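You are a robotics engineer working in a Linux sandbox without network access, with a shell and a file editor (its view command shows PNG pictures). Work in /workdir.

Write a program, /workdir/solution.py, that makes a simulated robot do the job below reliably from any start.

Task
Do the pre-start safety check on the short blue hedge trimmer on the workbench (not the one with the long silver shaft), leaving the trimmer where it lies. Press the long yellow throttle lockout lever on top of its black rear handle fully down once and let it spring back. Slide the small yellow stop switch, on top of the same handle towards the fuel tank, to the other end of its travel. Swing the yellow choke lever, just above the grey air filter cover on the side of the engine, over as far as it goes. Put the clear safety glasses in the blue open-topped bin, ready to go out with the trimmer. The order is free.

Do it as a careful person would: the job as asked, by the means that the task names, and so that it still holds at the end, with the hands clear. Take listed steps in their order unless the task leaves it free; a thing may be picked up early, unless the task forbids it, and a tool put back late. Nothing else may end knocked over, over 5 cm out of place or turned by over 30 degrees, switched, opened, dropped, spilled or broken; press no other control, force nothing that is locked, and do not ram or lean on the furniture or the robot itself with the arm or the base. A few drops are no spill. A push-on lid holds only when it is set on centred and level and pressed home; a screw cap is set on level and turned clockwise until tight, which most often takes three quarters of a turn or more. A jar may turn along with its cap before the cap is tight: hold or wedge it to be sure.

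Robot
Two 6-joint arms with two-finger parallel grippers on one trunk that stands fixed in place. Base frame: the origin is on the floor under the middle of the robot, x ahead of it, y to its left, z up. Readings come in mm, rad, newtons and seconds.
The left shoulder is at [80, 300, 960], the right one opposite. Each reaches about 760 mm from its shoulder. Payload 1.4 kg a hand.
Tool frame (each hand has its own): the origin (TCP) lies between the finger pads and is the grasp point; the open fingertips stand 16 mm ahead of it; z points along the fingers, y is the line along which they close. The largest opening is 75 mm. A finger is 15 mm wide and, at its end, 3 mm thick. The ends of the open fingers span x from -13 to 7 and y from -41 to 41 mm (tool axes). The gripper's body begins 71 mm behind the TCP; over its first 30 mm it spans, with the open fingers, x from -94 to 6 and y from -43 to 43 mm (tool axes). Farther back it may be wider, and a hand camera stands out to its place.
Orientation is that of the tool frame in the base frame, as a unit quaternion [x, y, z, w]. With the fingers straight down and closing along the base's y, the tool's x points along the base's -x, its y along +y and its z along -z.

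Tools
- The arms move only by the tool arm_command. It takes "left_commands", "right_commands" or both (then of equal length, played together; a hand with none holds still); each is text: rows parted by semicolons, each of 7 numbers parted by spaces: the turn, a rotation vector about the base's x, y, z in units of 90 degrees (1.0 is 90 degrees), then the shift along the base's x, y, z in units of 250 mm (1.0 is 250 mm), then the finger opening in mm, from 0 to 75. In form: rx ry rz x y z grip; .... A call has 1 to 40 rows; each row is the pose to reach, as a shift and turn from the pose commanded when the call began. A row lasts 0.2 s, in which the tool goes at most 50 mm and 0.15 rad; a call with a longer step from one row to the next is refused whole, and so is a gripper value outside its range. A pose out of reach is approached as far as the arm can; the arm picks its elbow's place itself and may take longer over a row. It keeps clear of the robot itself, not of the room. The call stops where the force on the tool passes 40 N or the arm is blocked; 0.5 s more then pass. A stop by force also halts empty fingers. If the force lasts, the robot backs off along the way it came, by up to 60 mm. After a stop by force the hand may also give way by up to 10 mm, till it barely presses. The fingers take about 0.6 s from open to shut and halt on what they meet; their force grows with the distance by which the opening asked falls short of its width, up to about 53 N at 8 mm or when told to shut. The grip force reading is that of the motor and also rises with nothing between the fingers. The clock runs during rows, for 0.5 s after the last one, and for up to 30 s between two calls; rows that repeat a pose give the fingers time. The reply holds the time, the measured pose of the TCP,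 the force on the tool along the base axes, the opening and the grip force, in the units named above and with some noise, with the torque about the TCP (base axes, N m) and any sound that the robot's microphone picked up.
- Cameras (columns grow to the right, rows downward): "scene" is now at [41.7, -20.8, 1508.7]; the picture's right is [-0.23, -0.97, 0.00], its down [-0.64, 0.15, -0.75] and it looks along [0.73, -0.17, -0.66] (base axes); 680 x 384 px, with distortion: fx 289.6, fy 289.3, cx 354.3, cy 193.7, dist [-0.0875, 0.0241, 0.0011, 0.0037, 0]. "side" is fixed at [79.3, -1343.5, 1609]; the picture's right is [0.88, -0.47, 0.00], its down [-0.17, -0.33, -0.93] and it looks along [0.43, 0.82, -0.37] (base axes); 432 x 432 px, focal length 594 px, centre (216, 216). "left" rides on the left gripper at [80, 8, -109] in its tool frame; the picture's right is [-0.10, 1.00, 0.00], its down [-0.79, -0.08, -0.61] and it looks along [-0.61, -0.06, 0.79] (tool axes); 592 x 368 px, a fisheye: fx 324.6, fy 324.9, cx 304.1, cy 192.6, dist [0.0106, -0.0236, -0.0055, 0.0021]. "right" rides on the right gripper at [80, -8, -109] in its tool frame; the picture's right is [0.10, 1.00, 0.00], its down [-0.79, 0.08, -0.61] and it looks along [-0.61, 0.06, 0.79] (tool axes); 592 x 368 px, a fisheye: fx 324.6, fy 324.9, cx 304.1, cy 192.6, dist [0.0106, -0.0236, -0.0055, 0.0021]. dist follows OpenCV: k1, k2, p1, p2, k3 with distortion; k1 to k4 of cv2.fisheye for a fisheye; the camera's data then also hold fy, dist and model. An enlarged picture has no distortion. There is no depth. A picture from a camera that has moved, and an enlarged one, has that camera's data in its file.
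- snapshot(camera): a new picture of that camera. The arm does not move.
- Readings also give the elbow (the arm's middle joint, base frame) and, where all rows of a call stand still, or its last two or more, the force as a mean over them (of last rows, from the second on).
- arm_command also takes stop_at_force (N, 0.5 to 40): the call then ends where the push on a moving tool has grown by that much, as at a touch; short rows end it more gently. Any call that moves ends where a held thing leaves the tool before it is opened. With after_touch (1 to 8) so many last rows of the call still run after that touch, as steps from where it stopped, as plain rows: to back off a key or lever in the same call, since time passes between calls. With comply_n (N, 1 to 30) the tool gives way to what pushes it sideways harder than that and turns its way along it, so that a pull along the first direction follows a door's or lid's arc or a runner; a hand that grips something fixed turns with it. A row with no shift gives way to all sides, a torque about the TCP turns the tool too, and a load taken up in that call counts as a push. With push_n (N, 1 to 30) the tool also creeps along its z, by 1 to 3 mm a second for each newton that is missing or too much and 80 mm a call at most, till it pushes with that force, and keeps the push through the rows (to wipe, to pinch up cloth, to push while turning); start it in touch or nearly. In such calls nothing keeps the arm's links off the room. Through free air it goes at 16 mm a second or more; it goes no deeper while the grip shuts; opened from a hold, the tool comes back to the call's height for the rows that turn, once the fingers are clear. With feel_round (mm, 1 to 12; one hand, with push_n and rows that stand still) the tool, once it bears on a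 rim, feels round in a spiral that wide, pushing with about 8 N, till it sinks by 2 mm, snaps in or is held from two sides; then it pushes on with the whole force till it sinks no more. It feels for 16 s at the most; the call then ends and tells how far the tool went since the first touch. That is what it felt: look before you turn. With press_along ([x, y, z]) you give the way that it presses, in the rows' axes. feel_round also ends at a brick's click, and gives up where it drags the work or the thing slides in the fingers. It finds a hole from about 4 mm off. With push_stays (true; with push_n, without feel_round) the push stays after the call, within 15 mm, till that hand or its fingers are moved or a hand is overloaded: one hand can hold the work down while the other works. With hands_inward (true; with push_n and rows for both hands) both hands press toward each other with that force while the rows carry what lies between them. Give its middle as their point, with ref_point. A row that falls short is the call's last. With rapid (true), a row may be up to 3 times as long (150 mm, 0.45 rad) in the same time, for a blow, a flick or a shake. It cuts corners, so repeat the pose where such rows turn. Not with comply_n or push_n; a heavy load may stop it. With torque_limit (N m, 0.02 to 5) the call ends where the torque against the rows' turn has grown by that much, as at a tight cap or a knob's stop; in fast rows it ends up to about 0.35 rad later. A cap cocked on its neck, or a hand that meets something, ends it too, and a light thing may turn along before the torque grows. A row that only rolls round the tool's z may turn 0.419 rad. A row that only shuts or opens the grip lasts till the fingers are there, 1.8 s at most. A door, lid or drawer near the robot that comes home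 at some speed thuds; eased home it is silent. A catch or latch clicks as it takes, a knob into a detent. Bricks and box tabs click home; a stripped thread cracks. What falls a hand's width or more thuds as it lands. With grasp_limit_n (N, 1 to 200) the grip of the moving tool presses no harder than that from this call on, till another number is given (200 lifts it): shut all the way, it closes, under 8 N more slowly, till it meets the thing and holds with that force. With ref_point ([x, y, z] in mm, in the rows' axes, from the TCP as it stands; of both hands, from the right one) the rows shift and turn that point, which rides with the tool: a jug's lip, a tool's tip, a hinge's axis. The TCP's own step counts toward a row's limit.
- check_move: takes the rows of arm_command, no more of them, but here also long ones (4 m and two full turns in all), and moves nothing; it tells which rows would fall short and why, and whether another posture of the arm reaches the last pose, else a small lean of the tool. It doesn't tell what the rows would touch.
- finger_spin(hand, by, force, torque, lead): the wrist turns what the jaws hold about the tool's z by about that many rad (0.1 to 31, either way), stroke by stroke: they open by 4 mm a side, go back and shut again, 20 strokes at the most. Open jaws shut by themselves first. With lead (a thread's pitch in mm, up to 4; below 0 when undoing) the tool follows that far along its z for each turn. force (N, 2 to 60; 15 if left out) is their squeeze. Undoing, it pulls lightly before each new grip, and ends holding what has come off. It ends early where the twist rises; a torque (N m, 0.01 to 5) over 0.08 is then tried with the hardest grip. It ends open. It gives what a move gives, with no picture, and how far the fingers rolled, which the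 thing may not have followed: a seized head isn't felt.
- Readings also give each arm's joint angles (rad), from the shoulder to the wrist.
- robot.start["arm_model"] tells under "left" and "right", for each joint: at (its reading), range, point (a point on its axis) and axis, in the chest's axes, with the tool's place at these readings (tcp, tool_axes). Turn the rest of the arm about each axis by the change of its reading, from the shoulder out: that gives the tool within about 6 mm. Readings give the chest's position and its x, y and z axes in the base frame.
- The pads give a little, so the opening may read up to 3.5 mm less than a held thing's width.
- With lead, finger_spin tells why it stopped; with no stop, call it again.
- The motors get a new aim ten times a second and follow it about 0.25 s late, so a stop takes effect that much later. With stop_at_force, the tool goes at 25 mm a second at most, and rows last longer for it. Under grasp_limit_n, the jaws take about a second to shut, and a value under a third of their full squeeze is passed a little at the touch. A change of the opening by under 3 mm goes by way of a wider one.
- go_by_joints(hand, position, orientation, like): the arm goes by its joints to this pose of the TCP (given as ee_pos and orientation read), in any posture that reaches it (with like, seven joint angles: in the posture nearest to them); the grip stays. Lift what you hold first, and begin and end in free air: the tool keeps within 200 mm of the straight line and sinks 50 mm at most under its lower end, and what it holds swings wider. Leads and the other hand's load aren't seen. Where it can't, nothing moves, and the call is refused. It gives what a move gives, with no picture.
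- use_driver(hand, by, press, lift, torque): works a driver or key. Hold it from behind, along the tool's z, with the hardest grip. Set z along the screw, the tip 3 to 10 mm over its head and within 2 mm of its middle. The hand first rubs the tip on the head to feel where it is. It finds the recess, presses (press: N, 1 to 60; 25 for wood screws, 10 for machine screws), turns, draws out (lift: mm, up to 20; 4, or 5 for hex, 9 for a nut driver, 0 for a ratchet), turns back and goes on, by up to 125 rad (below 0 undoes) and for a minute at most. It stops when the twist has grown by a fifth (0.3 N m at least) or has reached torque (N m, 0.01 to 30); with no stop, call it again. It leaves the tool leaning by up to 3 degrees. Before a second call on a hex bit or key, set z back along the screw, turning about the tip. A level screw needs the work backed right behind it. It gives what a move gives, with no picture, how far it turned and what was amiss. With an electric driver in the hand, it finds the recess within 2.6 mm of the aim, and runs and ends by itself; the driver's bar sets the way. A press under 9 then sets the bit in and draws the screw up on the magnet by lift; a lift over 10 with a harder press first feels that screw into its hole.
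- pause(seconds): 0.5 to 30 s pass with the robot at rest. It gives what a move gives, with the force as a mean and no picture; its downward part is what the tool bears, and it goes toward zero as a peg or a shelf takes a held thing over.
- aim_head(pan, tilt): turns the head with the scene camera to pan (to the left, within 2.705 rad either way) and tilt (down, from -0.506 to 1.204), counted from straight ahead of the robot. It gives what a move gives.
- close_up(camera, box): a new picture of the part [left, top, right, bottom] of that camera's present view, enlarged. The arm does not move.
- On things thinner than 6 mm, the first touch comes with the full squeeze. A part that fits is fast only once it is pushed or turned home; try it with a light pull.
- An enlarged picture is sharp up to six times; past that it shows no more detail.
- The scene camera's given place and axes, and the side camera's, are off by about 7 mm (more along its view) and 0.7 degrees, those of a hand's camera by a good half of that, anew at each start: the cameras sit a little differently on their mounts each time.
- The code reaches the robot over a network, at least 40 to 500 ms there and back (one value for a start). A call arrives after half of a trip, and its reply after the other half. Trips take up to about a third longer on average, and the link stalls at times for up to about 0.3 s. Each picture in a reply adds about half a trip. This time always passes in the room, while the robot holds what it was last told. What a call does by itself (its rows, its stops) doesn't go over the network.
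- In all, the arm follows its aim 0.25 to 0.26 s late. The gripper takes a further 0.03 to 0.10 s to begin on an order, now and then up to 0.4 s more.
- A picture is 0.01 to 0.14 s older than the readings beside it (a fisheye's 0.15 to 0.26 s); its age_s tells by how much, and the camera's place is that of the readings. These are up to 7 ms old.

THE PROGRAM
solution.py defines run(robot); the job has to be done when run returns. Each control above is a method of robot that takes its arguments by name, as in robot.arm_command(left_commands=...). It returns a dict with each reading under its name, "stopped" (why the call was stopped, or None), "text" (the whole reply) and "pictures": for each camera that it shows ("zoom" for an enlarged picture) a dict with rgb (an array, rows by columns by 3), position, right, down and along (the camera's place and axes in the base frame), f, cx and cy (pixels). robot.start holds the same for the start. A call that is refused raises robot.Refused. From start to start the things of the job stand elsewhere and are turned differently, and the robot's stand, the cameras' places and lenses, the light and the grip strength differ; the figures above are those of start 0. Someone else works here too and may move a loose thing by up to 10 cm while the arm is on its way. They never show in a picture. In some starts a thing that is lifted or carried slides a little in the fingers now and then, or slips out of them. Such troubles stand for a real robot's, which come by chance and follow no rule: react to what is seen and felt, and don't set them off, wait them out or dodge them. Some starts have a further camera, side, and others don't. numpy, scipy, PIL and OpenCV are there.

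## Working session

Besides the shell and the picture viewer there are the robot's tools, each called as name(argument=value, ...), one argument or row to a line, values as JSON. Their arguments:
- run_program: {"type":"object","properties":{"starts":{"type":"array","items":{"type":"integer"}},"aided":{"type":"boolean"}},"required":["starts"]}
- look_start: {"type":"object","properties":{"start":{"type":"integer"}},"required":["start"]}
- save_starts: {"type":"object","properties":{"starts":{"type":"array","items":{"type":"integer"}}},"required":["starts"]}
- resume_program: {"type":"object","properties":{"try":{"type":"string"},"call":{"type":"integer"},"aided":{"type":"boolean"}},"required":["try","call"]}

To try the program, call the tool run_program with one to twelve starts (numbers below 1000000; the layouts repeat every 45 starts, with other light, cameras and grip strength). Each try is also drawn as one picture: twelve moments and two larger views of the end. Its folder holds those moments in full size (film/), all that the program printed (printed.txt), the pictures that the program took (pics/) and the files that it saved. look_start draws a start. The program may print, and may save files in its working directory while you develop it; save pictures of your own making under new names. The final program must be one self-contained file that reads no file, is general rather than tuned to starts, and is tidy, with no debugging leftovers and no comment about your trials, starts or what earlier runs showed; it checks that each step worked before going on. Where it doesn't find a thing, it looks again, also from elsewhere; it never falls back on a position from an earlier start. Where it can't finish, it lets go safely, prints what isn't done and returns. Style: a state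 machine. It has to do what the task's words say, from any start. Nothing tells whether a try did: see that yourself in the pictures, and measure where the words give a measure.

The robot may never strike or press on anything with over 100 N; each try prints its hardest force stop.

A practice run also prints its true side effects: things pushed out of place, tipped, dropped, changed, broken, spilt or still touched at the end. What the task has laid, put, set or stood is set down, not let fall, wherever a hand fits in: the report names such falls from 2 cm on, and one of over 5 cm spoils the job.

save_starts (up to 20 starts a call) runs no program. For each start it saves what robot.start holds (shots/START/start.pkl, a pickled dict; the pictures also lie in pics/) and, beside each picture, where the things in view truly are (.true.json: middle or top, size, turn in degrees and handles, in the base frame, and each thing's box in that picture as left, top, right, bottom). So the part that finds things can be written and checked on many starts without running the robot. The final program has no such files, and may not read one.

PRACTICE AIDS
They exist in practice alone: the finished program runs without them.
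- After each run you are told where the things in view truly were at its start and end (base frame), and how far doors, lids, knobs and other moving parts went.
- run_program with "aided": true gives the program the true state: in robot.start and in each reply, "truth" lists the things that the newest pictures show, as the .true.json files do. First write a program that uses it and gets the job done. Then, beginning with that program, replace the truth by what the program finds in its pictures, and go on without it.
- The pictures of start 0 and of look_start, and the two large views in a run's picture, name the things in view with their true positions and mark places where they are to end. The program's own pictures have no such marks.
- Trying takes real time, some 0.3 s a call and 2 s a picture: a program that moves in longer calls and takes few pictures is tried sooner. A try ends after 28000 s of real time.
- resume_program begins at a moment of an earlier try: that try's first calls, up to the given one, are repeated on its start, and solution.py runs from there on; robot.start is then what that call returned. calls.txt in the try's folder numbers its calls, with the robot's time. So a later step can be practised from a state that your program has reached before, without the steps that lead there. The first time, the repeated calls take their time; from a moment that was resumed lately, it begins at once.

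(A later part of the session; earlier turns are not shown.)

run_program(
  starts=[494,518,519,523,526,531,525,539],
  aided=true,
)

```text
start 494: the program ran to its end; ended at 278 s after 148 calls; force stops 0; side effects: none; picture: runs/067_start494/film.png
truly, at the start (base frame, mm): short hedge trimmer throttle lockout lever middle [733.0, 320.0, 1046.0], turned to -0.0 degrees (shut 0.0, open 9.0); short hedge trimmer choke lever middle [671.0, 49.0, 1065.0], turned to 0.0 degrees (shut 0.0, open 45.0); safety glasses middle [711.0, -202.0, 941.0], turned -169.0 degrees; parts bin middle [716.0, -388.0, 982.0], turned 6.0 degrees; safety glasses right temple middle [712.0, -226.0, 947.0], turned to -0.0 degrees (shut 0.0, open 88.0); safety glasses left temple middle [722.0, -231.0, 947.0], turned to -0.0 degrees (shut 0.0, open 88.0); short hedge trimmer primer bulb middle [675.0, 108.0, 995.0], slid to -0.0 (shut 0.0, open 6.0); short hedge trimmer throttle trigger middle [733.0, 282.0, 1012.0], turned to -0.0 degrees (shut 0.0, open 22.0); short hedge trimmer filter cover knob middle [629.0, 55.0, 1023.0], turned to 0.0 degrees (shut 0.0, open 90.0); short hedge trimmer air filter cover middle [644.0, 55.0, 1024.0], turned to 0.0 degrees (shut 0.0, open 100.0); short hedge trimmer fuel cap middle [733.0, 180.0, 1062.0], turned -90.0 degrees; short hedge trimmer starter handle middle [688.0, 145.0, 1123.0], slid to -0.0 (shut 0.0, open 450.0); short hedge trimmer middle [735.0, 136.0, 1024.0], turned -90.0 degrees; short hedge trimmer spark plug boot middle [698.0, -20.0, 1036.0], turned to -0.0 degrees (shut 0.0, open 38.0)
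truly, at the end (base frame, mm): short hedge trimmer throttle lockout lever middle [733.0, 320.0, 1046.0], turned to -0.0 degrees (shut 0.0, open 9.0); short hedge trimmer stop switch middle [733.0, 250.0, 1067.0], slid to 11.0 (shut 0.0, open 11.0); short hedge trimmer choke lever middle [663.0, 56.0, 1065.0], turned to 45.0 degrees (shut 0.0, open 45.0); safety glasses middle [746.0, -382.0, 944.0], turned -79.0 degrees; parts bin middle [716.0, -388.0, 982.0], turned 6.0 degrees
truly, parts that move: short hedge trimmer throttle lockout lever turns from 0 (shut) to 9 (open) degrees: -0 at the start, -0 to 9 on the way, -0 at the end; short hedge trimmer choke lever turns from 0 (shut) to 45 (open) degrees: 0 at the start, 0 to 45 on the way, 45 at the end; safety glasses right temple turns from 0 (shut) to 88 (open) degrees: -0 at the start, -0 to 0.7 on the way, -0 at the end; safety glasses left temple turns from 0 (shut) to 88 (open) degrees: -0 at the start, -0 to -0 on the way, -0 at the end; short hedge trimmer primer bulb slides from 0 (shut) to 6 (open) mm: -0 at the start, -0 to -0 on the way, -0 at the end; short hedge trimmer throttle trigger turns from 0 (shut) to 22 (open) degrees: -0 at the start, -0 to -0 on the way, -0 at the end; short hedge trimmer filter cover knob turns from 0 (shut) to 90 (open) degrees: 0 at the start, 0 to 0 on the way, 0 at the end; short hedge trimmer air filter cover turns from 0 (shut) to 100 (open) degrees: 0 at the start, 0 to 0 on the way, 0 at the end
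The whole job is done.

start 518: the program ran to its end; ended at 279 s after 155 calls; force stops 0; side effects: safety glasses was let fall 4 cm into its place; picture: runs/067_start518/film.png
truly, at the start (base frame, mm): short hedge trimmer throttle lockout lever middle [740.0, 298.0, 1046.0], turned to -0.0 degrees (shut 0.0, open 9.0); short hedge trimmer stop switch middle [740.0, 239.0, 1065.0], slid to -0.0 (shut 0.0, open 11.0); short hedge trimmer choke lever middle [678.0, 27.0, 1065.0], turned to 0.0 degrees (shut 0.0, open 45.0); safety glasses middle [552.0, -105.0, 941.0], turned 73.0 degrees; parts bin middle [773.0, -396.0, 982.0], turned 109.0 degrees; safety glasses left temple middle [522.0, -100.0, 947.0], turned to -0.0 degrees (shut 0.0, open 88.0); safety glasses right temple middle [531.0, -94.0, 947.0], turned to 0.0 degrees (shut 0.0, open 88.0); short hedge trimmer throttle trigger middle [740.0, 260.0, 1012.0], turned to -0.0 degrees (shut 0.0, open 22.0); short hedge trimmer primer bulb middle [682.0, 86.0, 995.0], slid to -0.0 (shut 0.0, open 6.0); short hedge trimmer filter cover knob middle [636.0, 33.0, 1023.0], turned to 0.0 degrees (shut 0.0, open 90.0); short hedge trimmer air filter cover middle [651.0, 33.0, 1024.0], turned to 0.0 degrees (shut 0.0, open 100.0); short hedge trimmer fuel cap middle [740.0, 158.0, 1062.0], turned -90.0 degrees; short hedge trimmer starter handle middle [695.0, 123.0, 1123.0], slid to -0.0 (shut 0.0, open 450.0); short hedge trimmer spark plug boot middle [705.0, -42.0, 1036.0], turned to -0.0 degrees (shut 0.0, open 38.0); short hedge trimmer middle [742.0, 114.0, 1024.0], turned -90.0 degrees
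truly, at the end (base frame, mm): short hedge trimmer throttle lockout lever middle [740.0, 298.0, 1046.0], turned to -0.0 degrees (shut 0.0, open 9.0); short hedge trimmer stop switch middle [740.0, 228.0, 1067.0], slid to 11.0 (shut 0.0, open 11.0); short hedge trimmer choke lever middle [670.0, 34.0, 1065.0], turned to 45.0 degrees (shut 0.0, open 45.0); safety glasses middle [737.0, -405.0, 944.0], turned -35.0 degrees; parts bin middle [773.0, -396.0, 982.0], turned 109.0 degrees
truly, parts that move: short hedge trimmer throttle lockout lever turns from 0 (shut) to 9 (open) degrees: -0 at the start, -0 to 9 on the way, -0 at the end; short hedge trimmer stop switch slides from 0 (shut) to 11 (open) mm: -0 at the start, -0 to 11 on the way, 11 at the end; short hedge trimmer choke lever turns from 0 (shut) to 45 (open) degrees: 0 at the start, 0 to 45 on the way, 45 at the end; safety glasses left temple turns from 0 (shut) to 88 (open) degrees: -0 at the start, -0 to 2.3 on the way, -0 at the end; safety glasses right temple turns from 0 (shut) to 88 (open) degrees: 0 at the start, 0 to 1.8 on the way, -0 at the end; short hedge trimmer throttle trigger turns from 0 (shut) to 22 (open) degrees: -0 at the start, -0 to -0 on the way, -0 at the end; short hedge trimmer primer bulb slides from 0 (shut) to 6 (open) mm: -0 at the start, -0 to -0 on the way, -0 at the end; short hedge trimmer filter cover knob turns from 0 (shut) to 90 (open) degrees: 0 at the start, 0 to 0 on the way, 0 at the end
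The whole job is done.

start 519: the program ran to its end; ended at 178 s after 122 calls; force stops 0; side effects: none; picture: runs/067_start519/film.png
truly, at the start (base frame, mm): short hedge trimmer throttle lockout lever middle [690.0, 263.0, 1046.0], turned to -0.0 degrees (shut 0.0, open 9.0); short hedge trimmer choke lever middle [628.0, -8.0, 1065.0], turned to 0.0 degrees (shut 0.0, open 45.0); safety glasses middle [494.0, -108.0, 941.0], turned -97.0 degrees; parts bin middle [714.0, -461.0, 982.0], turned -15.0 degrees; safety glasses right temple middle [517.0, -115.0, 947.0], turned to -0.0 degrees (shut 0.0, open 88.0); safety glasses left temple middle [525.0, -107.0, 947.0], turned to -0.0 degrees (shut 0.0, open 88.0); short hedge trimmer throttle trigger middle [690.0, 225.0, 1012.0], turned to -0.0 degrees (shut 0.0, open 22.0); short hedge trimmer primer bulb middle [632.0, 51.0, 995.0], slid to -0.0 (shut 0.0, open 6.0); short hedge trimmer spark plug boot middle [655.0, -77.0, 1036.0], turned to -0.0 degrees (shut 0.0, open 38.0); short hedge trimmer filter cover knob middle [586.0, -2.0, 1023.0], turned to 0.0 degrees (shut 0.0, open 90.0); short hedge trimmer fuel cap middle [690.0, 123.0, 1062.0], turned -90.0 degrees; short hedge trimmer air filter cover middle [601.0, -2.0, 1024.0], turned to 0.0 degrees (shut 0.0, open 100.0); short hedge trimmer starter handle middle [645.0, 88.0, 1123.0], slid to -0.0 (shut 0.0, open 450.0); short hedge trimmer middle [692.0, 79.0, 1024.0], turned -90.0 degrees
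truly, at the end (base frame, mm): short hedge trimmer throttle lockout lever middle [690.0, 263.0, 1046.0], turned to -0.0 degrees (shut 0.0, open 9.0); short hedge trimmer stop switch middle [690.0, 193.0, 1067.0], slid to 11.0 (shut 0.0, open 11.0); short hedge trimmer choke lever middle [620.0, -1.0, 1065.0], turned to 45.0 degrees (shut 0.0, open 45.0); safety glasses middle [730.0, -518.0, 953.0], turned -81.0 degrees; parts bin middle [714.0, -461.0, 982.0], turned -15.0 degrees
truly, parts that move: short hedge trimmer throttle lockout lever turns from 0 (shut) to 9 (open) degrees: -0 at the start, -0 to 9 on the way, -0 at the end; short hedge trimmer choke lever turns from 0 (shut) to 45 (open) degrees: 0 at the start, 0 to 45 on the way, 45 at the end; safety glasses right temple turns from 0 (shut) to 88 (open) degrees: -0 at the start, -0 to 0.7 on the way, 0.1 at the end; safety glasses left temple turns from 0 (shut) to 88 (open) degrees: -0 at the start, -0 to -0 on the way, -0 at the end; short hedge trimmer throttle trigger turns from 0 (shut) to 22 (open) degrees: -0 at the start, -0 to -0 on the way, -0 at the end; short hedge trimmer primer bulb slides from 0 (shut) to 6 (open) mm: -0 at the start, -0 to -0 on the way, -0 at the end; short hedge trimmer spark plug boot turns from 0 (shut) to 38 (open) degrees: -0 at the start, -0 to -0 on the way, -0 at the end; short hedge trimmer filter cover knob turns from 0 (shut) to 90 (open) degrees: 0 at the start, 0 to 0 on the way, 0 at the end
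The whole job is done.

start 523: the program ran to its end; ended at 282 s after 152 calls; force stops 0; side effects: none; picture: runs/067_start523/film.png
truly, at the start (base frame, mm): short hedge trimmer throttle lockout lever middle [740.0, 337.0, 1046.0], turned to -0.0 degrees (shut 0.0, open 9.0); short hedge trimmer stop switch middle [740.0, 278.0, 1065.0], slid to -0.0 (shut 0.0, open 11.0); short hedge trimmer choke lever middle [678.0, 66.0, 1065.0], turned to 0.0 degrees (shut 0.0, open 45.0); safety glasses middle [566.0, -120.0, 941.0], turned -116.0 degrees; parts bin middle [727.0, -383.0, 982.0], turned 157.0 degrees; safety glasses right temple middle [586.0, -135.0, 947.0], turned to -0.0 degrees (shut 0.0, open 88.0); safety glasses left temple middle [596.0, -130.0, 947.0], turned to -0.0 degrees (shut 0.0, open 88.0); short hedge trimmer primer bulb middle [682.0, 125.0, 995.0], slid to -0.0 (shut 0.0, open 6.0); short hedge trimmer filter cover knob middle [636.0, 72.0, 1023.0], turned to 0.0 degrees (shut 0.0, open 90.0); short hedge trimmer throttle trigger middle [740.0, 299.0, 1012.0], turned to -0.0 degrees (shut 0.0, open 22.0); short hedge trimmer air filter cover middle [651.0, 72.0, 1024.0], turned to 0.0 degrees (shut 0.0, open 100.0); short hedge trimmer fuel cap middle [740.0, 197.0, 1062.0], turned -90.0 degrees; short hedge trimmer starter handle middle [695.0, 162.0, 1123.0], slid to -0.0 (shut 0.0, open 450.0); short hedge trimmer middle [742.0, 153.0, 1024.0], turned -90.0 degrees
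truly, at the end (base frame, mm): short hedge trimmer throttle lockout lever middle [740.0, 337.0, 1046.0], turned to -0.0 degrees (shut 0.0, open 9.0); short hedge trimmer stop switch middle [740.0, 267.0, 1067.0], slid to 11.0 (shut 0.0, open 11.0); short hedge trimmer choke lever middle [670.0, 73.0, 1065.0], turned to 45.0 degrees (shut 0.0, open 45.0); safety glasses middle [730.0, -364.0, 944.0], turned -150.0 degrees; parts bin middle [727.0, -383.0, 982.0], turned 157.0 degrees
truly, parts that move: short hedge trimmer throttle lockout lever turns from 0 (shut) to 9 (open) degrees: -0 at the start, -0 to 9 on the way, -0 at the end; short hedge trimmer stop switch slides from 0 (shut) to 11 (open) mm: -0 at the start, -0 to 11 on the way, 11 at the end; short hedge trimmer choke lever turns from 0 (shut) to 45 (open) degrees: 0 at the start, 0 to 45 on the way, 45 at the end; safety glasses right temple turns from 0 (shut) to 88 (open) degrees: -0 at the start, -0 to 0.1 on the way, -0 at the end; safety glasses left temple turns from 0 (shut) to 88 (open) degrees: -0 at the start, -0 to 0.3 on the way, -0 at the end; short hedge trimmer primer bulb slides from 0 (shut) to 6 (open) mm: -0 at the start, -0 to -0 on the way, -0 at the end; short hedge trimmer filter cover knob turns from 0 (shut) to 90 (open) degrees: 0 at the start, 0 to 0 on the way, 0 at the end; short hedge trimmer throttle trigger turns from 0 (shut) to 22 (open) degrees: -0 at the start, -0 to -0 on the way, -0 at the end
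The whole job is done.

start 526: the program ran to its end; ended at 249 s after 120 calls; force stops 0; side effects: none; picture: runs/067_start526/film.png
truly, at the start (base frame, mm): short hedge trimmer throttle lockout lever middle [740.0, 143.0, 1046.0], turned to -0.0 degrees (shut 0.0, open 9.0); short hedge trimmer stop switch middle [740.0, 84.0, 1065.0], slid to -0.0 (shut 0.0, open 11.0); short hedge trimmer choke lever middle [678.0, -128.0, 1065.0], turned to 0.0 degrees (shut 0.0, open 45.0); safety glasses middle [557.0, -389.0, 941.0], turned -103.0 degrees; parts bin middle [734.0, -474.0, 982.0], turned -173.0 degrees; safety glasses right temple middle [579.0, -399.0, 947.0], turned to -0.0 degrees (shut 0.0, open 88.0); safety glasses left temple middle [588.0, -392.0, 947.0], turned to -0.0 degrees (shut 0.0, open 88.0); short hedge trimmer filter cover knob middle [636.0, -122.0, 1023.0], turned to 0.0 degrees (shut 0.0, open 90.0); short hedge trimmer air filter cover middle [651.0, -122.0, 1024.0], turned to 0.0 degrees (shut 0.0, open 100.0); short hedge trimmer spark plug boot middle [705.0, -197.0, 1036.0], turned to -0.0 degrees (shut 0.0, open 38.0); short hedge trimmer primer bulb middle [682.0, -69.0, 995.0], slid to -0.0 (shut 0.0, open 6.0); short hedge trimmer throttle trigger middle [740.0, 105.0, 1012.0], turned to -0.0 degrees (shut 0.0, open 22.0); short hedge trimmer middle [742.0, -41.0, 1024.0], turned -90.0 degrees
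truly, at the end (base frame, mm): short hedge trimmer throttle lockout lever middle [740.0, 143.0, 1046.0], turned to -0.0 degrees (shut 0.0, open 9.0); short hedge trimmer stop switch middle [740.0, 73.0, 1067.0], slid to 11.0 (shut 0.0, open 11.0); short hedge trimmer choke lever middle [670.0, -121.0, 1065.0], turned to 45.0 degrees (shut 0.0, open 45.0); safety glasses middle [741.0, -430.0, 944.0], turned -39.0 degrees; parts bin middle [735.0, -474.0, 982.0], turned -173.0 degrees
truly, parts that move: short hedge trimmer throttle lockout lever turns from 0 (shut) to 9 (open) degrees: -0 at the start, -0 to 9 on the way, -0 at the end; short hedge trimmer stop switch slides from 0 (shut) to 11 (open) mm: -0 at the start, -0 to 11 on the way, 11 at the end; short hedge trimmer choke lever turns from 0 (shut) to 45 (open) degrees: 0 at the start, 0 to 45 on the way, 45 at the end; safety glasses right temple turns from 0 (shut) to 88 (open) degrees: -0 at the start, -0 to 0.1 on the way, 0 at the end; safety glasses left temple turns from 0 (shut) to 88 (open) degrees: -0 at the start, -0 to -0 on the way, -0 at the end; short hedge trimmer filter cover knob turns from 0 (shut) to 90 (open) degrees: 0 at the start, 0 to 0 on the way, 0 at the end; short hedge trimmer air filter cover turns from 0 (shut) to 100 (open) degrees: 0 at the start, 0 to 0 on the way, 0 at the end; short hedge trimmer spark plug boot turns from 0 (shut) to 38 (open) degrees: -0 at the start, -0 to -0 on the way, -0 at the end
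The whole job is done.

start 531: the program ran to its end; ended at 287 s after 151 calls; force stops 0; side effects: none; picture: runs/067_start531/film.png
truly, at the start (base frame, mm): short hedge trimmer throttle lockout lever middle [740.0, 338.0, 1046.0], turned to -0.0 degrees (shut 0.0, open 9.0); short hedge trimmer stop switch middle [740.0, 279.0, 1065.0], slid to -0.0 (shut 0.0, open 11.0); short hedge trimmer choke lever middle [678.0, 67.0, 1065.0], turned to 0.0 degrees (shut 0.0, open 45.0); safety glasses middle [549.0, 10.0, 941.0], turned 103.0 degrees; parts bin middle [751.0, -378.0, 982.0], turned -146.0 degrees; safety glasses right temple middle [525.0, 9.0, 947.0], turned to -0.0 degrees (shut 0.0, open 88.0); safety glasses left temple middle [520.0, -1.0, 947.0], turned to 0.0 degrees (shut 0.0, open 88.0); short hedge trimmer primer bulb middle [682.0, 126.0, 995.0], slid to -0.0 (shut 0.0, open 6.0); short hedge trimmer filter cover knob middle [636.0, 73.0, 1023.0], turned to 0.0 degrees (shut 0.0, open 90.0); short hedge trimmer throttle trigger middle [740.0, 300.0, 1012.0], turned to -0.0 degrees (shut 0.0, open 22.0); short hedge trimmer air filter cover middle [651.0, 73.0, 1024.0], turned to 0.0 degrees (shut 0.0, open 100.0); short hedge trimmer fuel cap middle [740.0, 198.0, 1062.0], turned -90.0 degrees; short hedge trimmer starter handle middle [695.0, 163.0, 1123.0], slid to -0.0 (shut 0.0, open 450.0); short hedge trimmer middle [742.0, 154.0, 1024.0], turned -90.0 degrees
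truly, at the end (base frame, mm): short hedge trimmer throttle lockout lever middle [740.0, 338.0, 1046.0], turned to -0.0 degrees (shut 0.0, open 9.0); short hedge trimmer stop switch middle [740.0, 268.0, 1067.0], slid to 11.0 (shut 0.0, open 11.0); short hedge trimmer choke lever middle [670.0, 74.0, 1065.0], turned to 45.0 degrees (shut 0.0, open 45.0); safety glasses middle [780.0, -393.0, 945.0], turned 144.0 degrees; parts bin middle [751.0, -378.0, 982.0], turned -146.0 degrees
truly, parts that move: short hedge trimmer throttle lockout lever turns from 0 (shut) to 9 (open) degrees: -0 at the start, -0 to 9 on the way, -0 at the end; short hedge trimmer stop switch slides from 0 (shut) to 11 (open) mm: -0 at the start, -0 to 11 on the way, 11 at the end; short hedge trimmer choke lever turns from 0 (shut) to 45 (open) degrees: 0 at the start, 0 to 45 on the way, 45 at the end; safety glasses right temple turns from 0 (shut) to 88 (open) degrees: -0 at the start, -0 to 2.3 on the way, 0 at the end; safety glasses left temple turns from 0 (shut) to 88 (open) degrees: 0 at the start, 0 to 2 on the way, -0 at the end; short hedge trimmer primer bulb slides from 0 (shut) to 6 (open) mm: -0 at the start, -0 to -0 on the way, -0 at the end; short hedge trimmer filter cover knob turns from 0 (shut) to 90 (open) degrees: 0 at the start, 0 to 0 on the way, 0 at the end; short hedge trimmer throttle trigger turns from 0 (shut) to 22 (open) degrees: -0 at the start, -0 to -0 on the way, -0 at the end
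The whole job is done.

start 525: the program ran to its end; ended at 357 s after 160 calls; force stops 0; side effects: none; picture: runs/067_start525/film.png
truly, at the start (base frame, mm): short hedge trimmer throttle lockout lever middle [690.0, 381.0, 1046.0], turned to -0.0 degrees (shut 0.0, open 9.0); short hedge trimmer stop switch middle [690.0, 322.0, 1065.0], slid to -0.0 (shut 0.0, open 11.0); short hedge trimmer choke lever middle [628.0, 110.0, 1065.0], turned to 0.0 degrees (shut 0.0, open 45.0); safety glasses middle [513.0, -75.0, 941.0], turned 61.0 degrees; parts bin middle [703.0, -361.0, 982.0], turned -156.0 degrees; safety glasses left temple middle [484.0, -64.0, 947.0], turned to -0.0 degrees (shut 0.0, open 88.0); safety glasses right temple middle [494.0, -59.0, 947.0], turned to 0.0 degrees (shut 0.0, open 88.0); short hedge trimmer primer bulb middle [632.0, 169.0, 995.0], slid to -0.0 (shut 0.0, open 6.0); short hedge trimmer filter cover knob middle [586.0, 116.0, 1023.0], turned to 0.0 degrees (shut 0.0, open 90.0); short hedge trimmer air filter cover middle [601.0, 116.0, 1024.0], turned to 0.0 degrees (shut 0.0, open 100.0); short hedge trimmer throttle trigger middle [690.0, 343.0, 1012.0], turned to -0.0 degrees (shut 0.0, open 22.0); short hedge trimmer fuel cap middle [690.0, 241.0, 1062.0], turned -90.0 degrees; short hedge trimmer starter handle middle [645.0, 206.0, 1123.0], slid to -0.0 (shut 0.0, open 450.0); short hedge trimmer middle [692.0, 197.0, 1024.0], turned -90.0 degrees; short hedge trimmer spark plug boot middle [655.0, 41.0, 1036.0], turned to -0.0 degrees (shut 0.0, open 38.0)
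truly, at the end (base frame, mm): short hedge trimmer throttle lockout lever middle [690.0, 381.0, 1046.0], turned to -0.0 degrees (shut 0.0, open 9.0); short hedge trimmer stop switch middle [690.0, 311.0, 1067.0], slid to 11.0 (shut 0.0, open 11.0); short hedge trimmer choke lever middle [620.0, 117.0, 1065.0], turned to 45.0 degrees (shut 0.0, open 45.0); safety glasses middle [731.0, -344.0, 945.0], turned 130.0 degrees; parts bin middle [703.0, -361.0, 982.0], turned -156.0 degrees
truly, parts that move: short hedge trimmer throttle lockout lever turns from 0 (shut) to 9 (open) degrees: -0 at the start, -0 to 9 on the way, -0 at the end; short hedge trimmer stop switch slides from 0 (shut) to 11 (open) mm: -0 at the start, -0 to 11 on the way, 11 at the end; short hedge trimmer choke lever turns from 0 (shut) to 45 (open) degrees: 0 at the start, 0 to 45 on the way, 45 at the end; safety glasses left temple turns from 0 (shut) to 88 (open) degrees: -0 at the start, -0 to 1.5 on the way, 0 at the end; safety glasses right temple turns from 0 (shut) to 88 (open) degrees: 0 at the start, 0 to 1.4 on the way, -0 at the end; short hedge trimmer primer bulb slides from 0 (shut) to 6 (open) mm: -0 at the start, -0 to -0 on the way, -0 at the end; short hedge trimmer filter cover knob turns from 0 (shut) to 90 (open) degrees: 0 at the start, 0 to 0 on the way, 0 at the end; short hedge trimmer air filter cover turns from 0 (shut) to 100 (open) degrees: 0 at the start, 0 to 0 on the way, 0 at the end
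Trouble: the hand could not be lined up with the glasses.
The whole job is done.

start 539: the program ran to its end; ended at 309 s after 159 calls; force stops 0; side effects: safety glasses was let fall 2 cm into its place; picture: runs/067_start539/film.png
truly, at the start (base frame, mm): short hedge trimmer throttle lockout lever middle [733.0, 320.0, 1046.0], turned to -0.0 degrees (shut 0.0, open 9.0); short hedge trimmer choke lever middle [671.0, 49.0, 1065.0], turned to 0.0 degrees (shut 0.0, open 45.0); safety glasses middle [711.0, -202.0, 941.0], turned -169.0 degrees; parts bin middle [716.0, -388.0, 982.0], turned 6.0 degrees; safety glasses right temple middle [712.0, -226.0, 947.0], turned to -0.0 degrees (shut 0.0, open 88.0); safety glasses left temple middle [722.0, -231.0, 947.0], turned to -0.0 degrees (shut 0.0, open 88.0); short hedge trimmer primer bulb middle [675.0, 108.0, 995.0], slid to -0.0 (shut 0.0, open 6.0); short hedge trimmer throttle trigger middle [733.0, 282.0, 1012.0], turned to -0.0 degrees (shut 0.0, open 22.0); short hedge trimmer filter cover knob middle [629.0, 55.0, 1023.0], turned to 0.0 degrees (shut 0.0, open 90.0); short hedge trimmer air filter cover middle [644.0, 55.0, 1024.0], turned to 0.0 degrees (shut 0.0, open 100.0); short hedge trimmer fuel cap middle [733.0, 180.0, 1062.0], turned -90.0 degrees; short hedge trimmer starter handle middle [688.0, 145.0, 1123.0], slid to -0.0 (shut 0.0, open 450.0); short hedge trimmer middle [735.0, 136.0, 1024.0], turned -90.0 degrees; short hedge trimmer spark plug boot middle [698.0, -20.0, 1036.0], turned to -0.0 degrees (shut 0.0, open 38.0)
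truly, at the end (base frame, mm): short hedge trimmer throttle lockout lever middle [733.0, 320.0, 1046.0], turned to -0.0 degrees (shut 0.0, open 9.0); short hedge trimmer stop switch middle [733.0, 250.0, 1067.0], slid to 11.0 (shut 0.0, open 11.0); short hedge trimmer choke lever middle [663.0, 56.0, 1065.0], turned to 45.0 degrees (shut 0.0, open 45.0); safety glasses middle [738.0, -415.0, 944.0], turned -81.0 degrees; parts bin middle [716.0, -388.0, 982.0], turned 6.0 degrees
truly, parts that move: short hedge trimmer throttle lockout lever turns from 0 (shut) to 9 (open) degrees: -0 at the start, -0 to 9 on the way, -0 at the end; short hedge trimmer choke lever turns from 0 (shut) to 45 (open) degrees: 0 at the start, 0 to 45 on the way, 45 at the end; safety glasses right temple turns from 0 (shut) to 88 (open) degrees: -0 at the start, -0 to 0.5 on the way, -0 at the end; safety glasses left temple turns from 0 (shut) to 88 (open) degrees: -0 at the start, -0 to 0.1 on the way, -0 at the end; short hedge trimmer primer bulb slides from 0 (shut) to 6 (open) mm: -0 at the start, -0 to -0 on the way, -0 at the end; short hedge trimmer throttle trigger turns from 0 (shut) to 22 (open) degrees: -0 at the start, -0 to -0 on the way, -0 at the end; short hedge trimmer filter cover knob turns from 0 (shut) to 90 (open) degrees: 0 at the start, 0 to 0 on the way, 0 at the end; short hedge trimmer air filter cover turns from 0 (shut) to 100 (open) degrees: 0 at the start, 0 to 0 on the way, 0 at the end
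Trouble: the trimmer could not be recognised from the hand.
The whole job is done.
```

```bash
cd /workdir/dev; ls; cat nt.sh; cat build.sh; wc -l src/*; ls /workdir; ls /workdir/* -d | tail -5
```

```text
ba.pkl
ba.py
ba0.pkl
bd.py
be.py
be2.py
be3.py
bh.py
bh2.py
bh3.py
bm.py
bn0.py
bn1.py
bn2.py
bn3.py
bs.pkl
bs0.py
bs1.py
bs2.py
bs3.py
build.sh
c1.py
c2.py
c3.py
c4.py
c5.py
c6.py
c7.py
cal.pkl
cal0.py
carve.py
cq.py
dr.py
e1.py
e10.py
e2.py
e3.py
e4.py
e5.py
e6.py
e7.py
e8.py
e9.py
ed.py
full.py
g2.py
gauge.py
gc.py
gl.pkl
gl0.py
gl1.py
gl2.py
gs.py
gt.py
hb.py
hb2.py
he.pkl
he.py
he2.py
ib.py
ib2.py
ib3.py
lay.py
lay2.py
lg.py
lh.py
lib0.py
lib1.py
lib2.py
lint.py
lo.py
lv.py
m0.png
m1.png
m2.png
m3.png
mont.py
nt.sh
o1.txt
o2.txt
off.pkl
off.py
old_40_job.py
ov.py
pl0.py
pl1.py
pl2.py
pl3.py
pl4.py
pl5.py
plA.txt
plB.txt
plB1.txt
plB2.txt
plC.txt
plD.txt
pl_0.txt
pl_1.txt
pl_2.txt
pl_3.txt
plc.py
pld.py
ps.py
pz0.py
pz1.py
pz2.py
pz3.py
pz4.py
pz5.py
pz6.py
pz7.py
reach.py
reach2.py
reach3.py
reg.py
screws.pkl
screws.py
sfm.py
sfm2.py
sfm3.py
sfm4.py
sfm_m.pkl
sfm_x.pkl
shapes.pkl
shp.py
sm.py
sol.py
sol_dev_keep.py
src
src_024
src_027
src_031
src_032pre
src_036
src_040
src_043
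src_048
src_054
src_057
src_058
src_059
src_061
src_066
src_final1
st.py
sv0.py
sv1.pkl
sv1.py
sv2.py
sv3.py
t.py
t1.py
t2.py
t3.py
t4.py
t5.py
t6.py
t7.py
t8.py
t9.py
tab.py
tb2.py
tp.py
truth.py
tt.py
tv.py
tv2.py
v.png
v2.png
va.png
vb.png
vp.py
vw.py
wd.py
xc.py
xd.py
xf.py
xf1.py
xg.py
xh.py
xp.py
xr.py
xs.py
xv.py
xv1.py
#!/bin/bash
for d in /workdir/runs/$1; do echo "== $d"; sed '/TASK lever/q' $d/notes.txt | grep -v 'bring\|travel\|switch\|choke\| t [0-9]\|^ L[0-9]* b .*\] [-0-9]*$\|  load\|^shift\| rest \| up \[' | sed 's/ q=None//; s/\.0\([],]\)/\1/g; s/, (\[[5-8].*$//; s/ gap=[0-9]*//; s/  */ /g; s/^replan \([0-9]*\).*fall=\([-0-9]*\).*/re \1 f\2/; s/ fwd=[-0-9]*//; s/, / /g' | cut -c1-150 | head -${2:-60} | tr '\n' '|'; echo; done
#!/bin/bash
# usage: build.sh [experiment.py]  (keeps #DEV lines)   |   build.sh final
cd /workdir/dev
if [ "$1" = final ]; then cat src/*.py | grep -v '#DEV' > ../solution.py
else cat src/*.py $1 > ../solution.py; fi
cat src/*.py > sol.py
python3 -m py_compile ../solution.py
   269 src/10_geom.py
   134 src/15_fit.py
    96 src/20_trimmer.py
   139 src/25_things.py
   299 src/30_arm.py
   246 src/35_find.py
   276 src/38_plan.py
    38 src/39_controls.py
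   506 src/50_job.py
    23 src/90_dev.py
  2026 total
__pycache__
dev
pics
runs
shots
solution.py
start0
/workdir/pics
/workdir/runs
/workdir/shots
/workdir/solution.py
/workdir/start0
```

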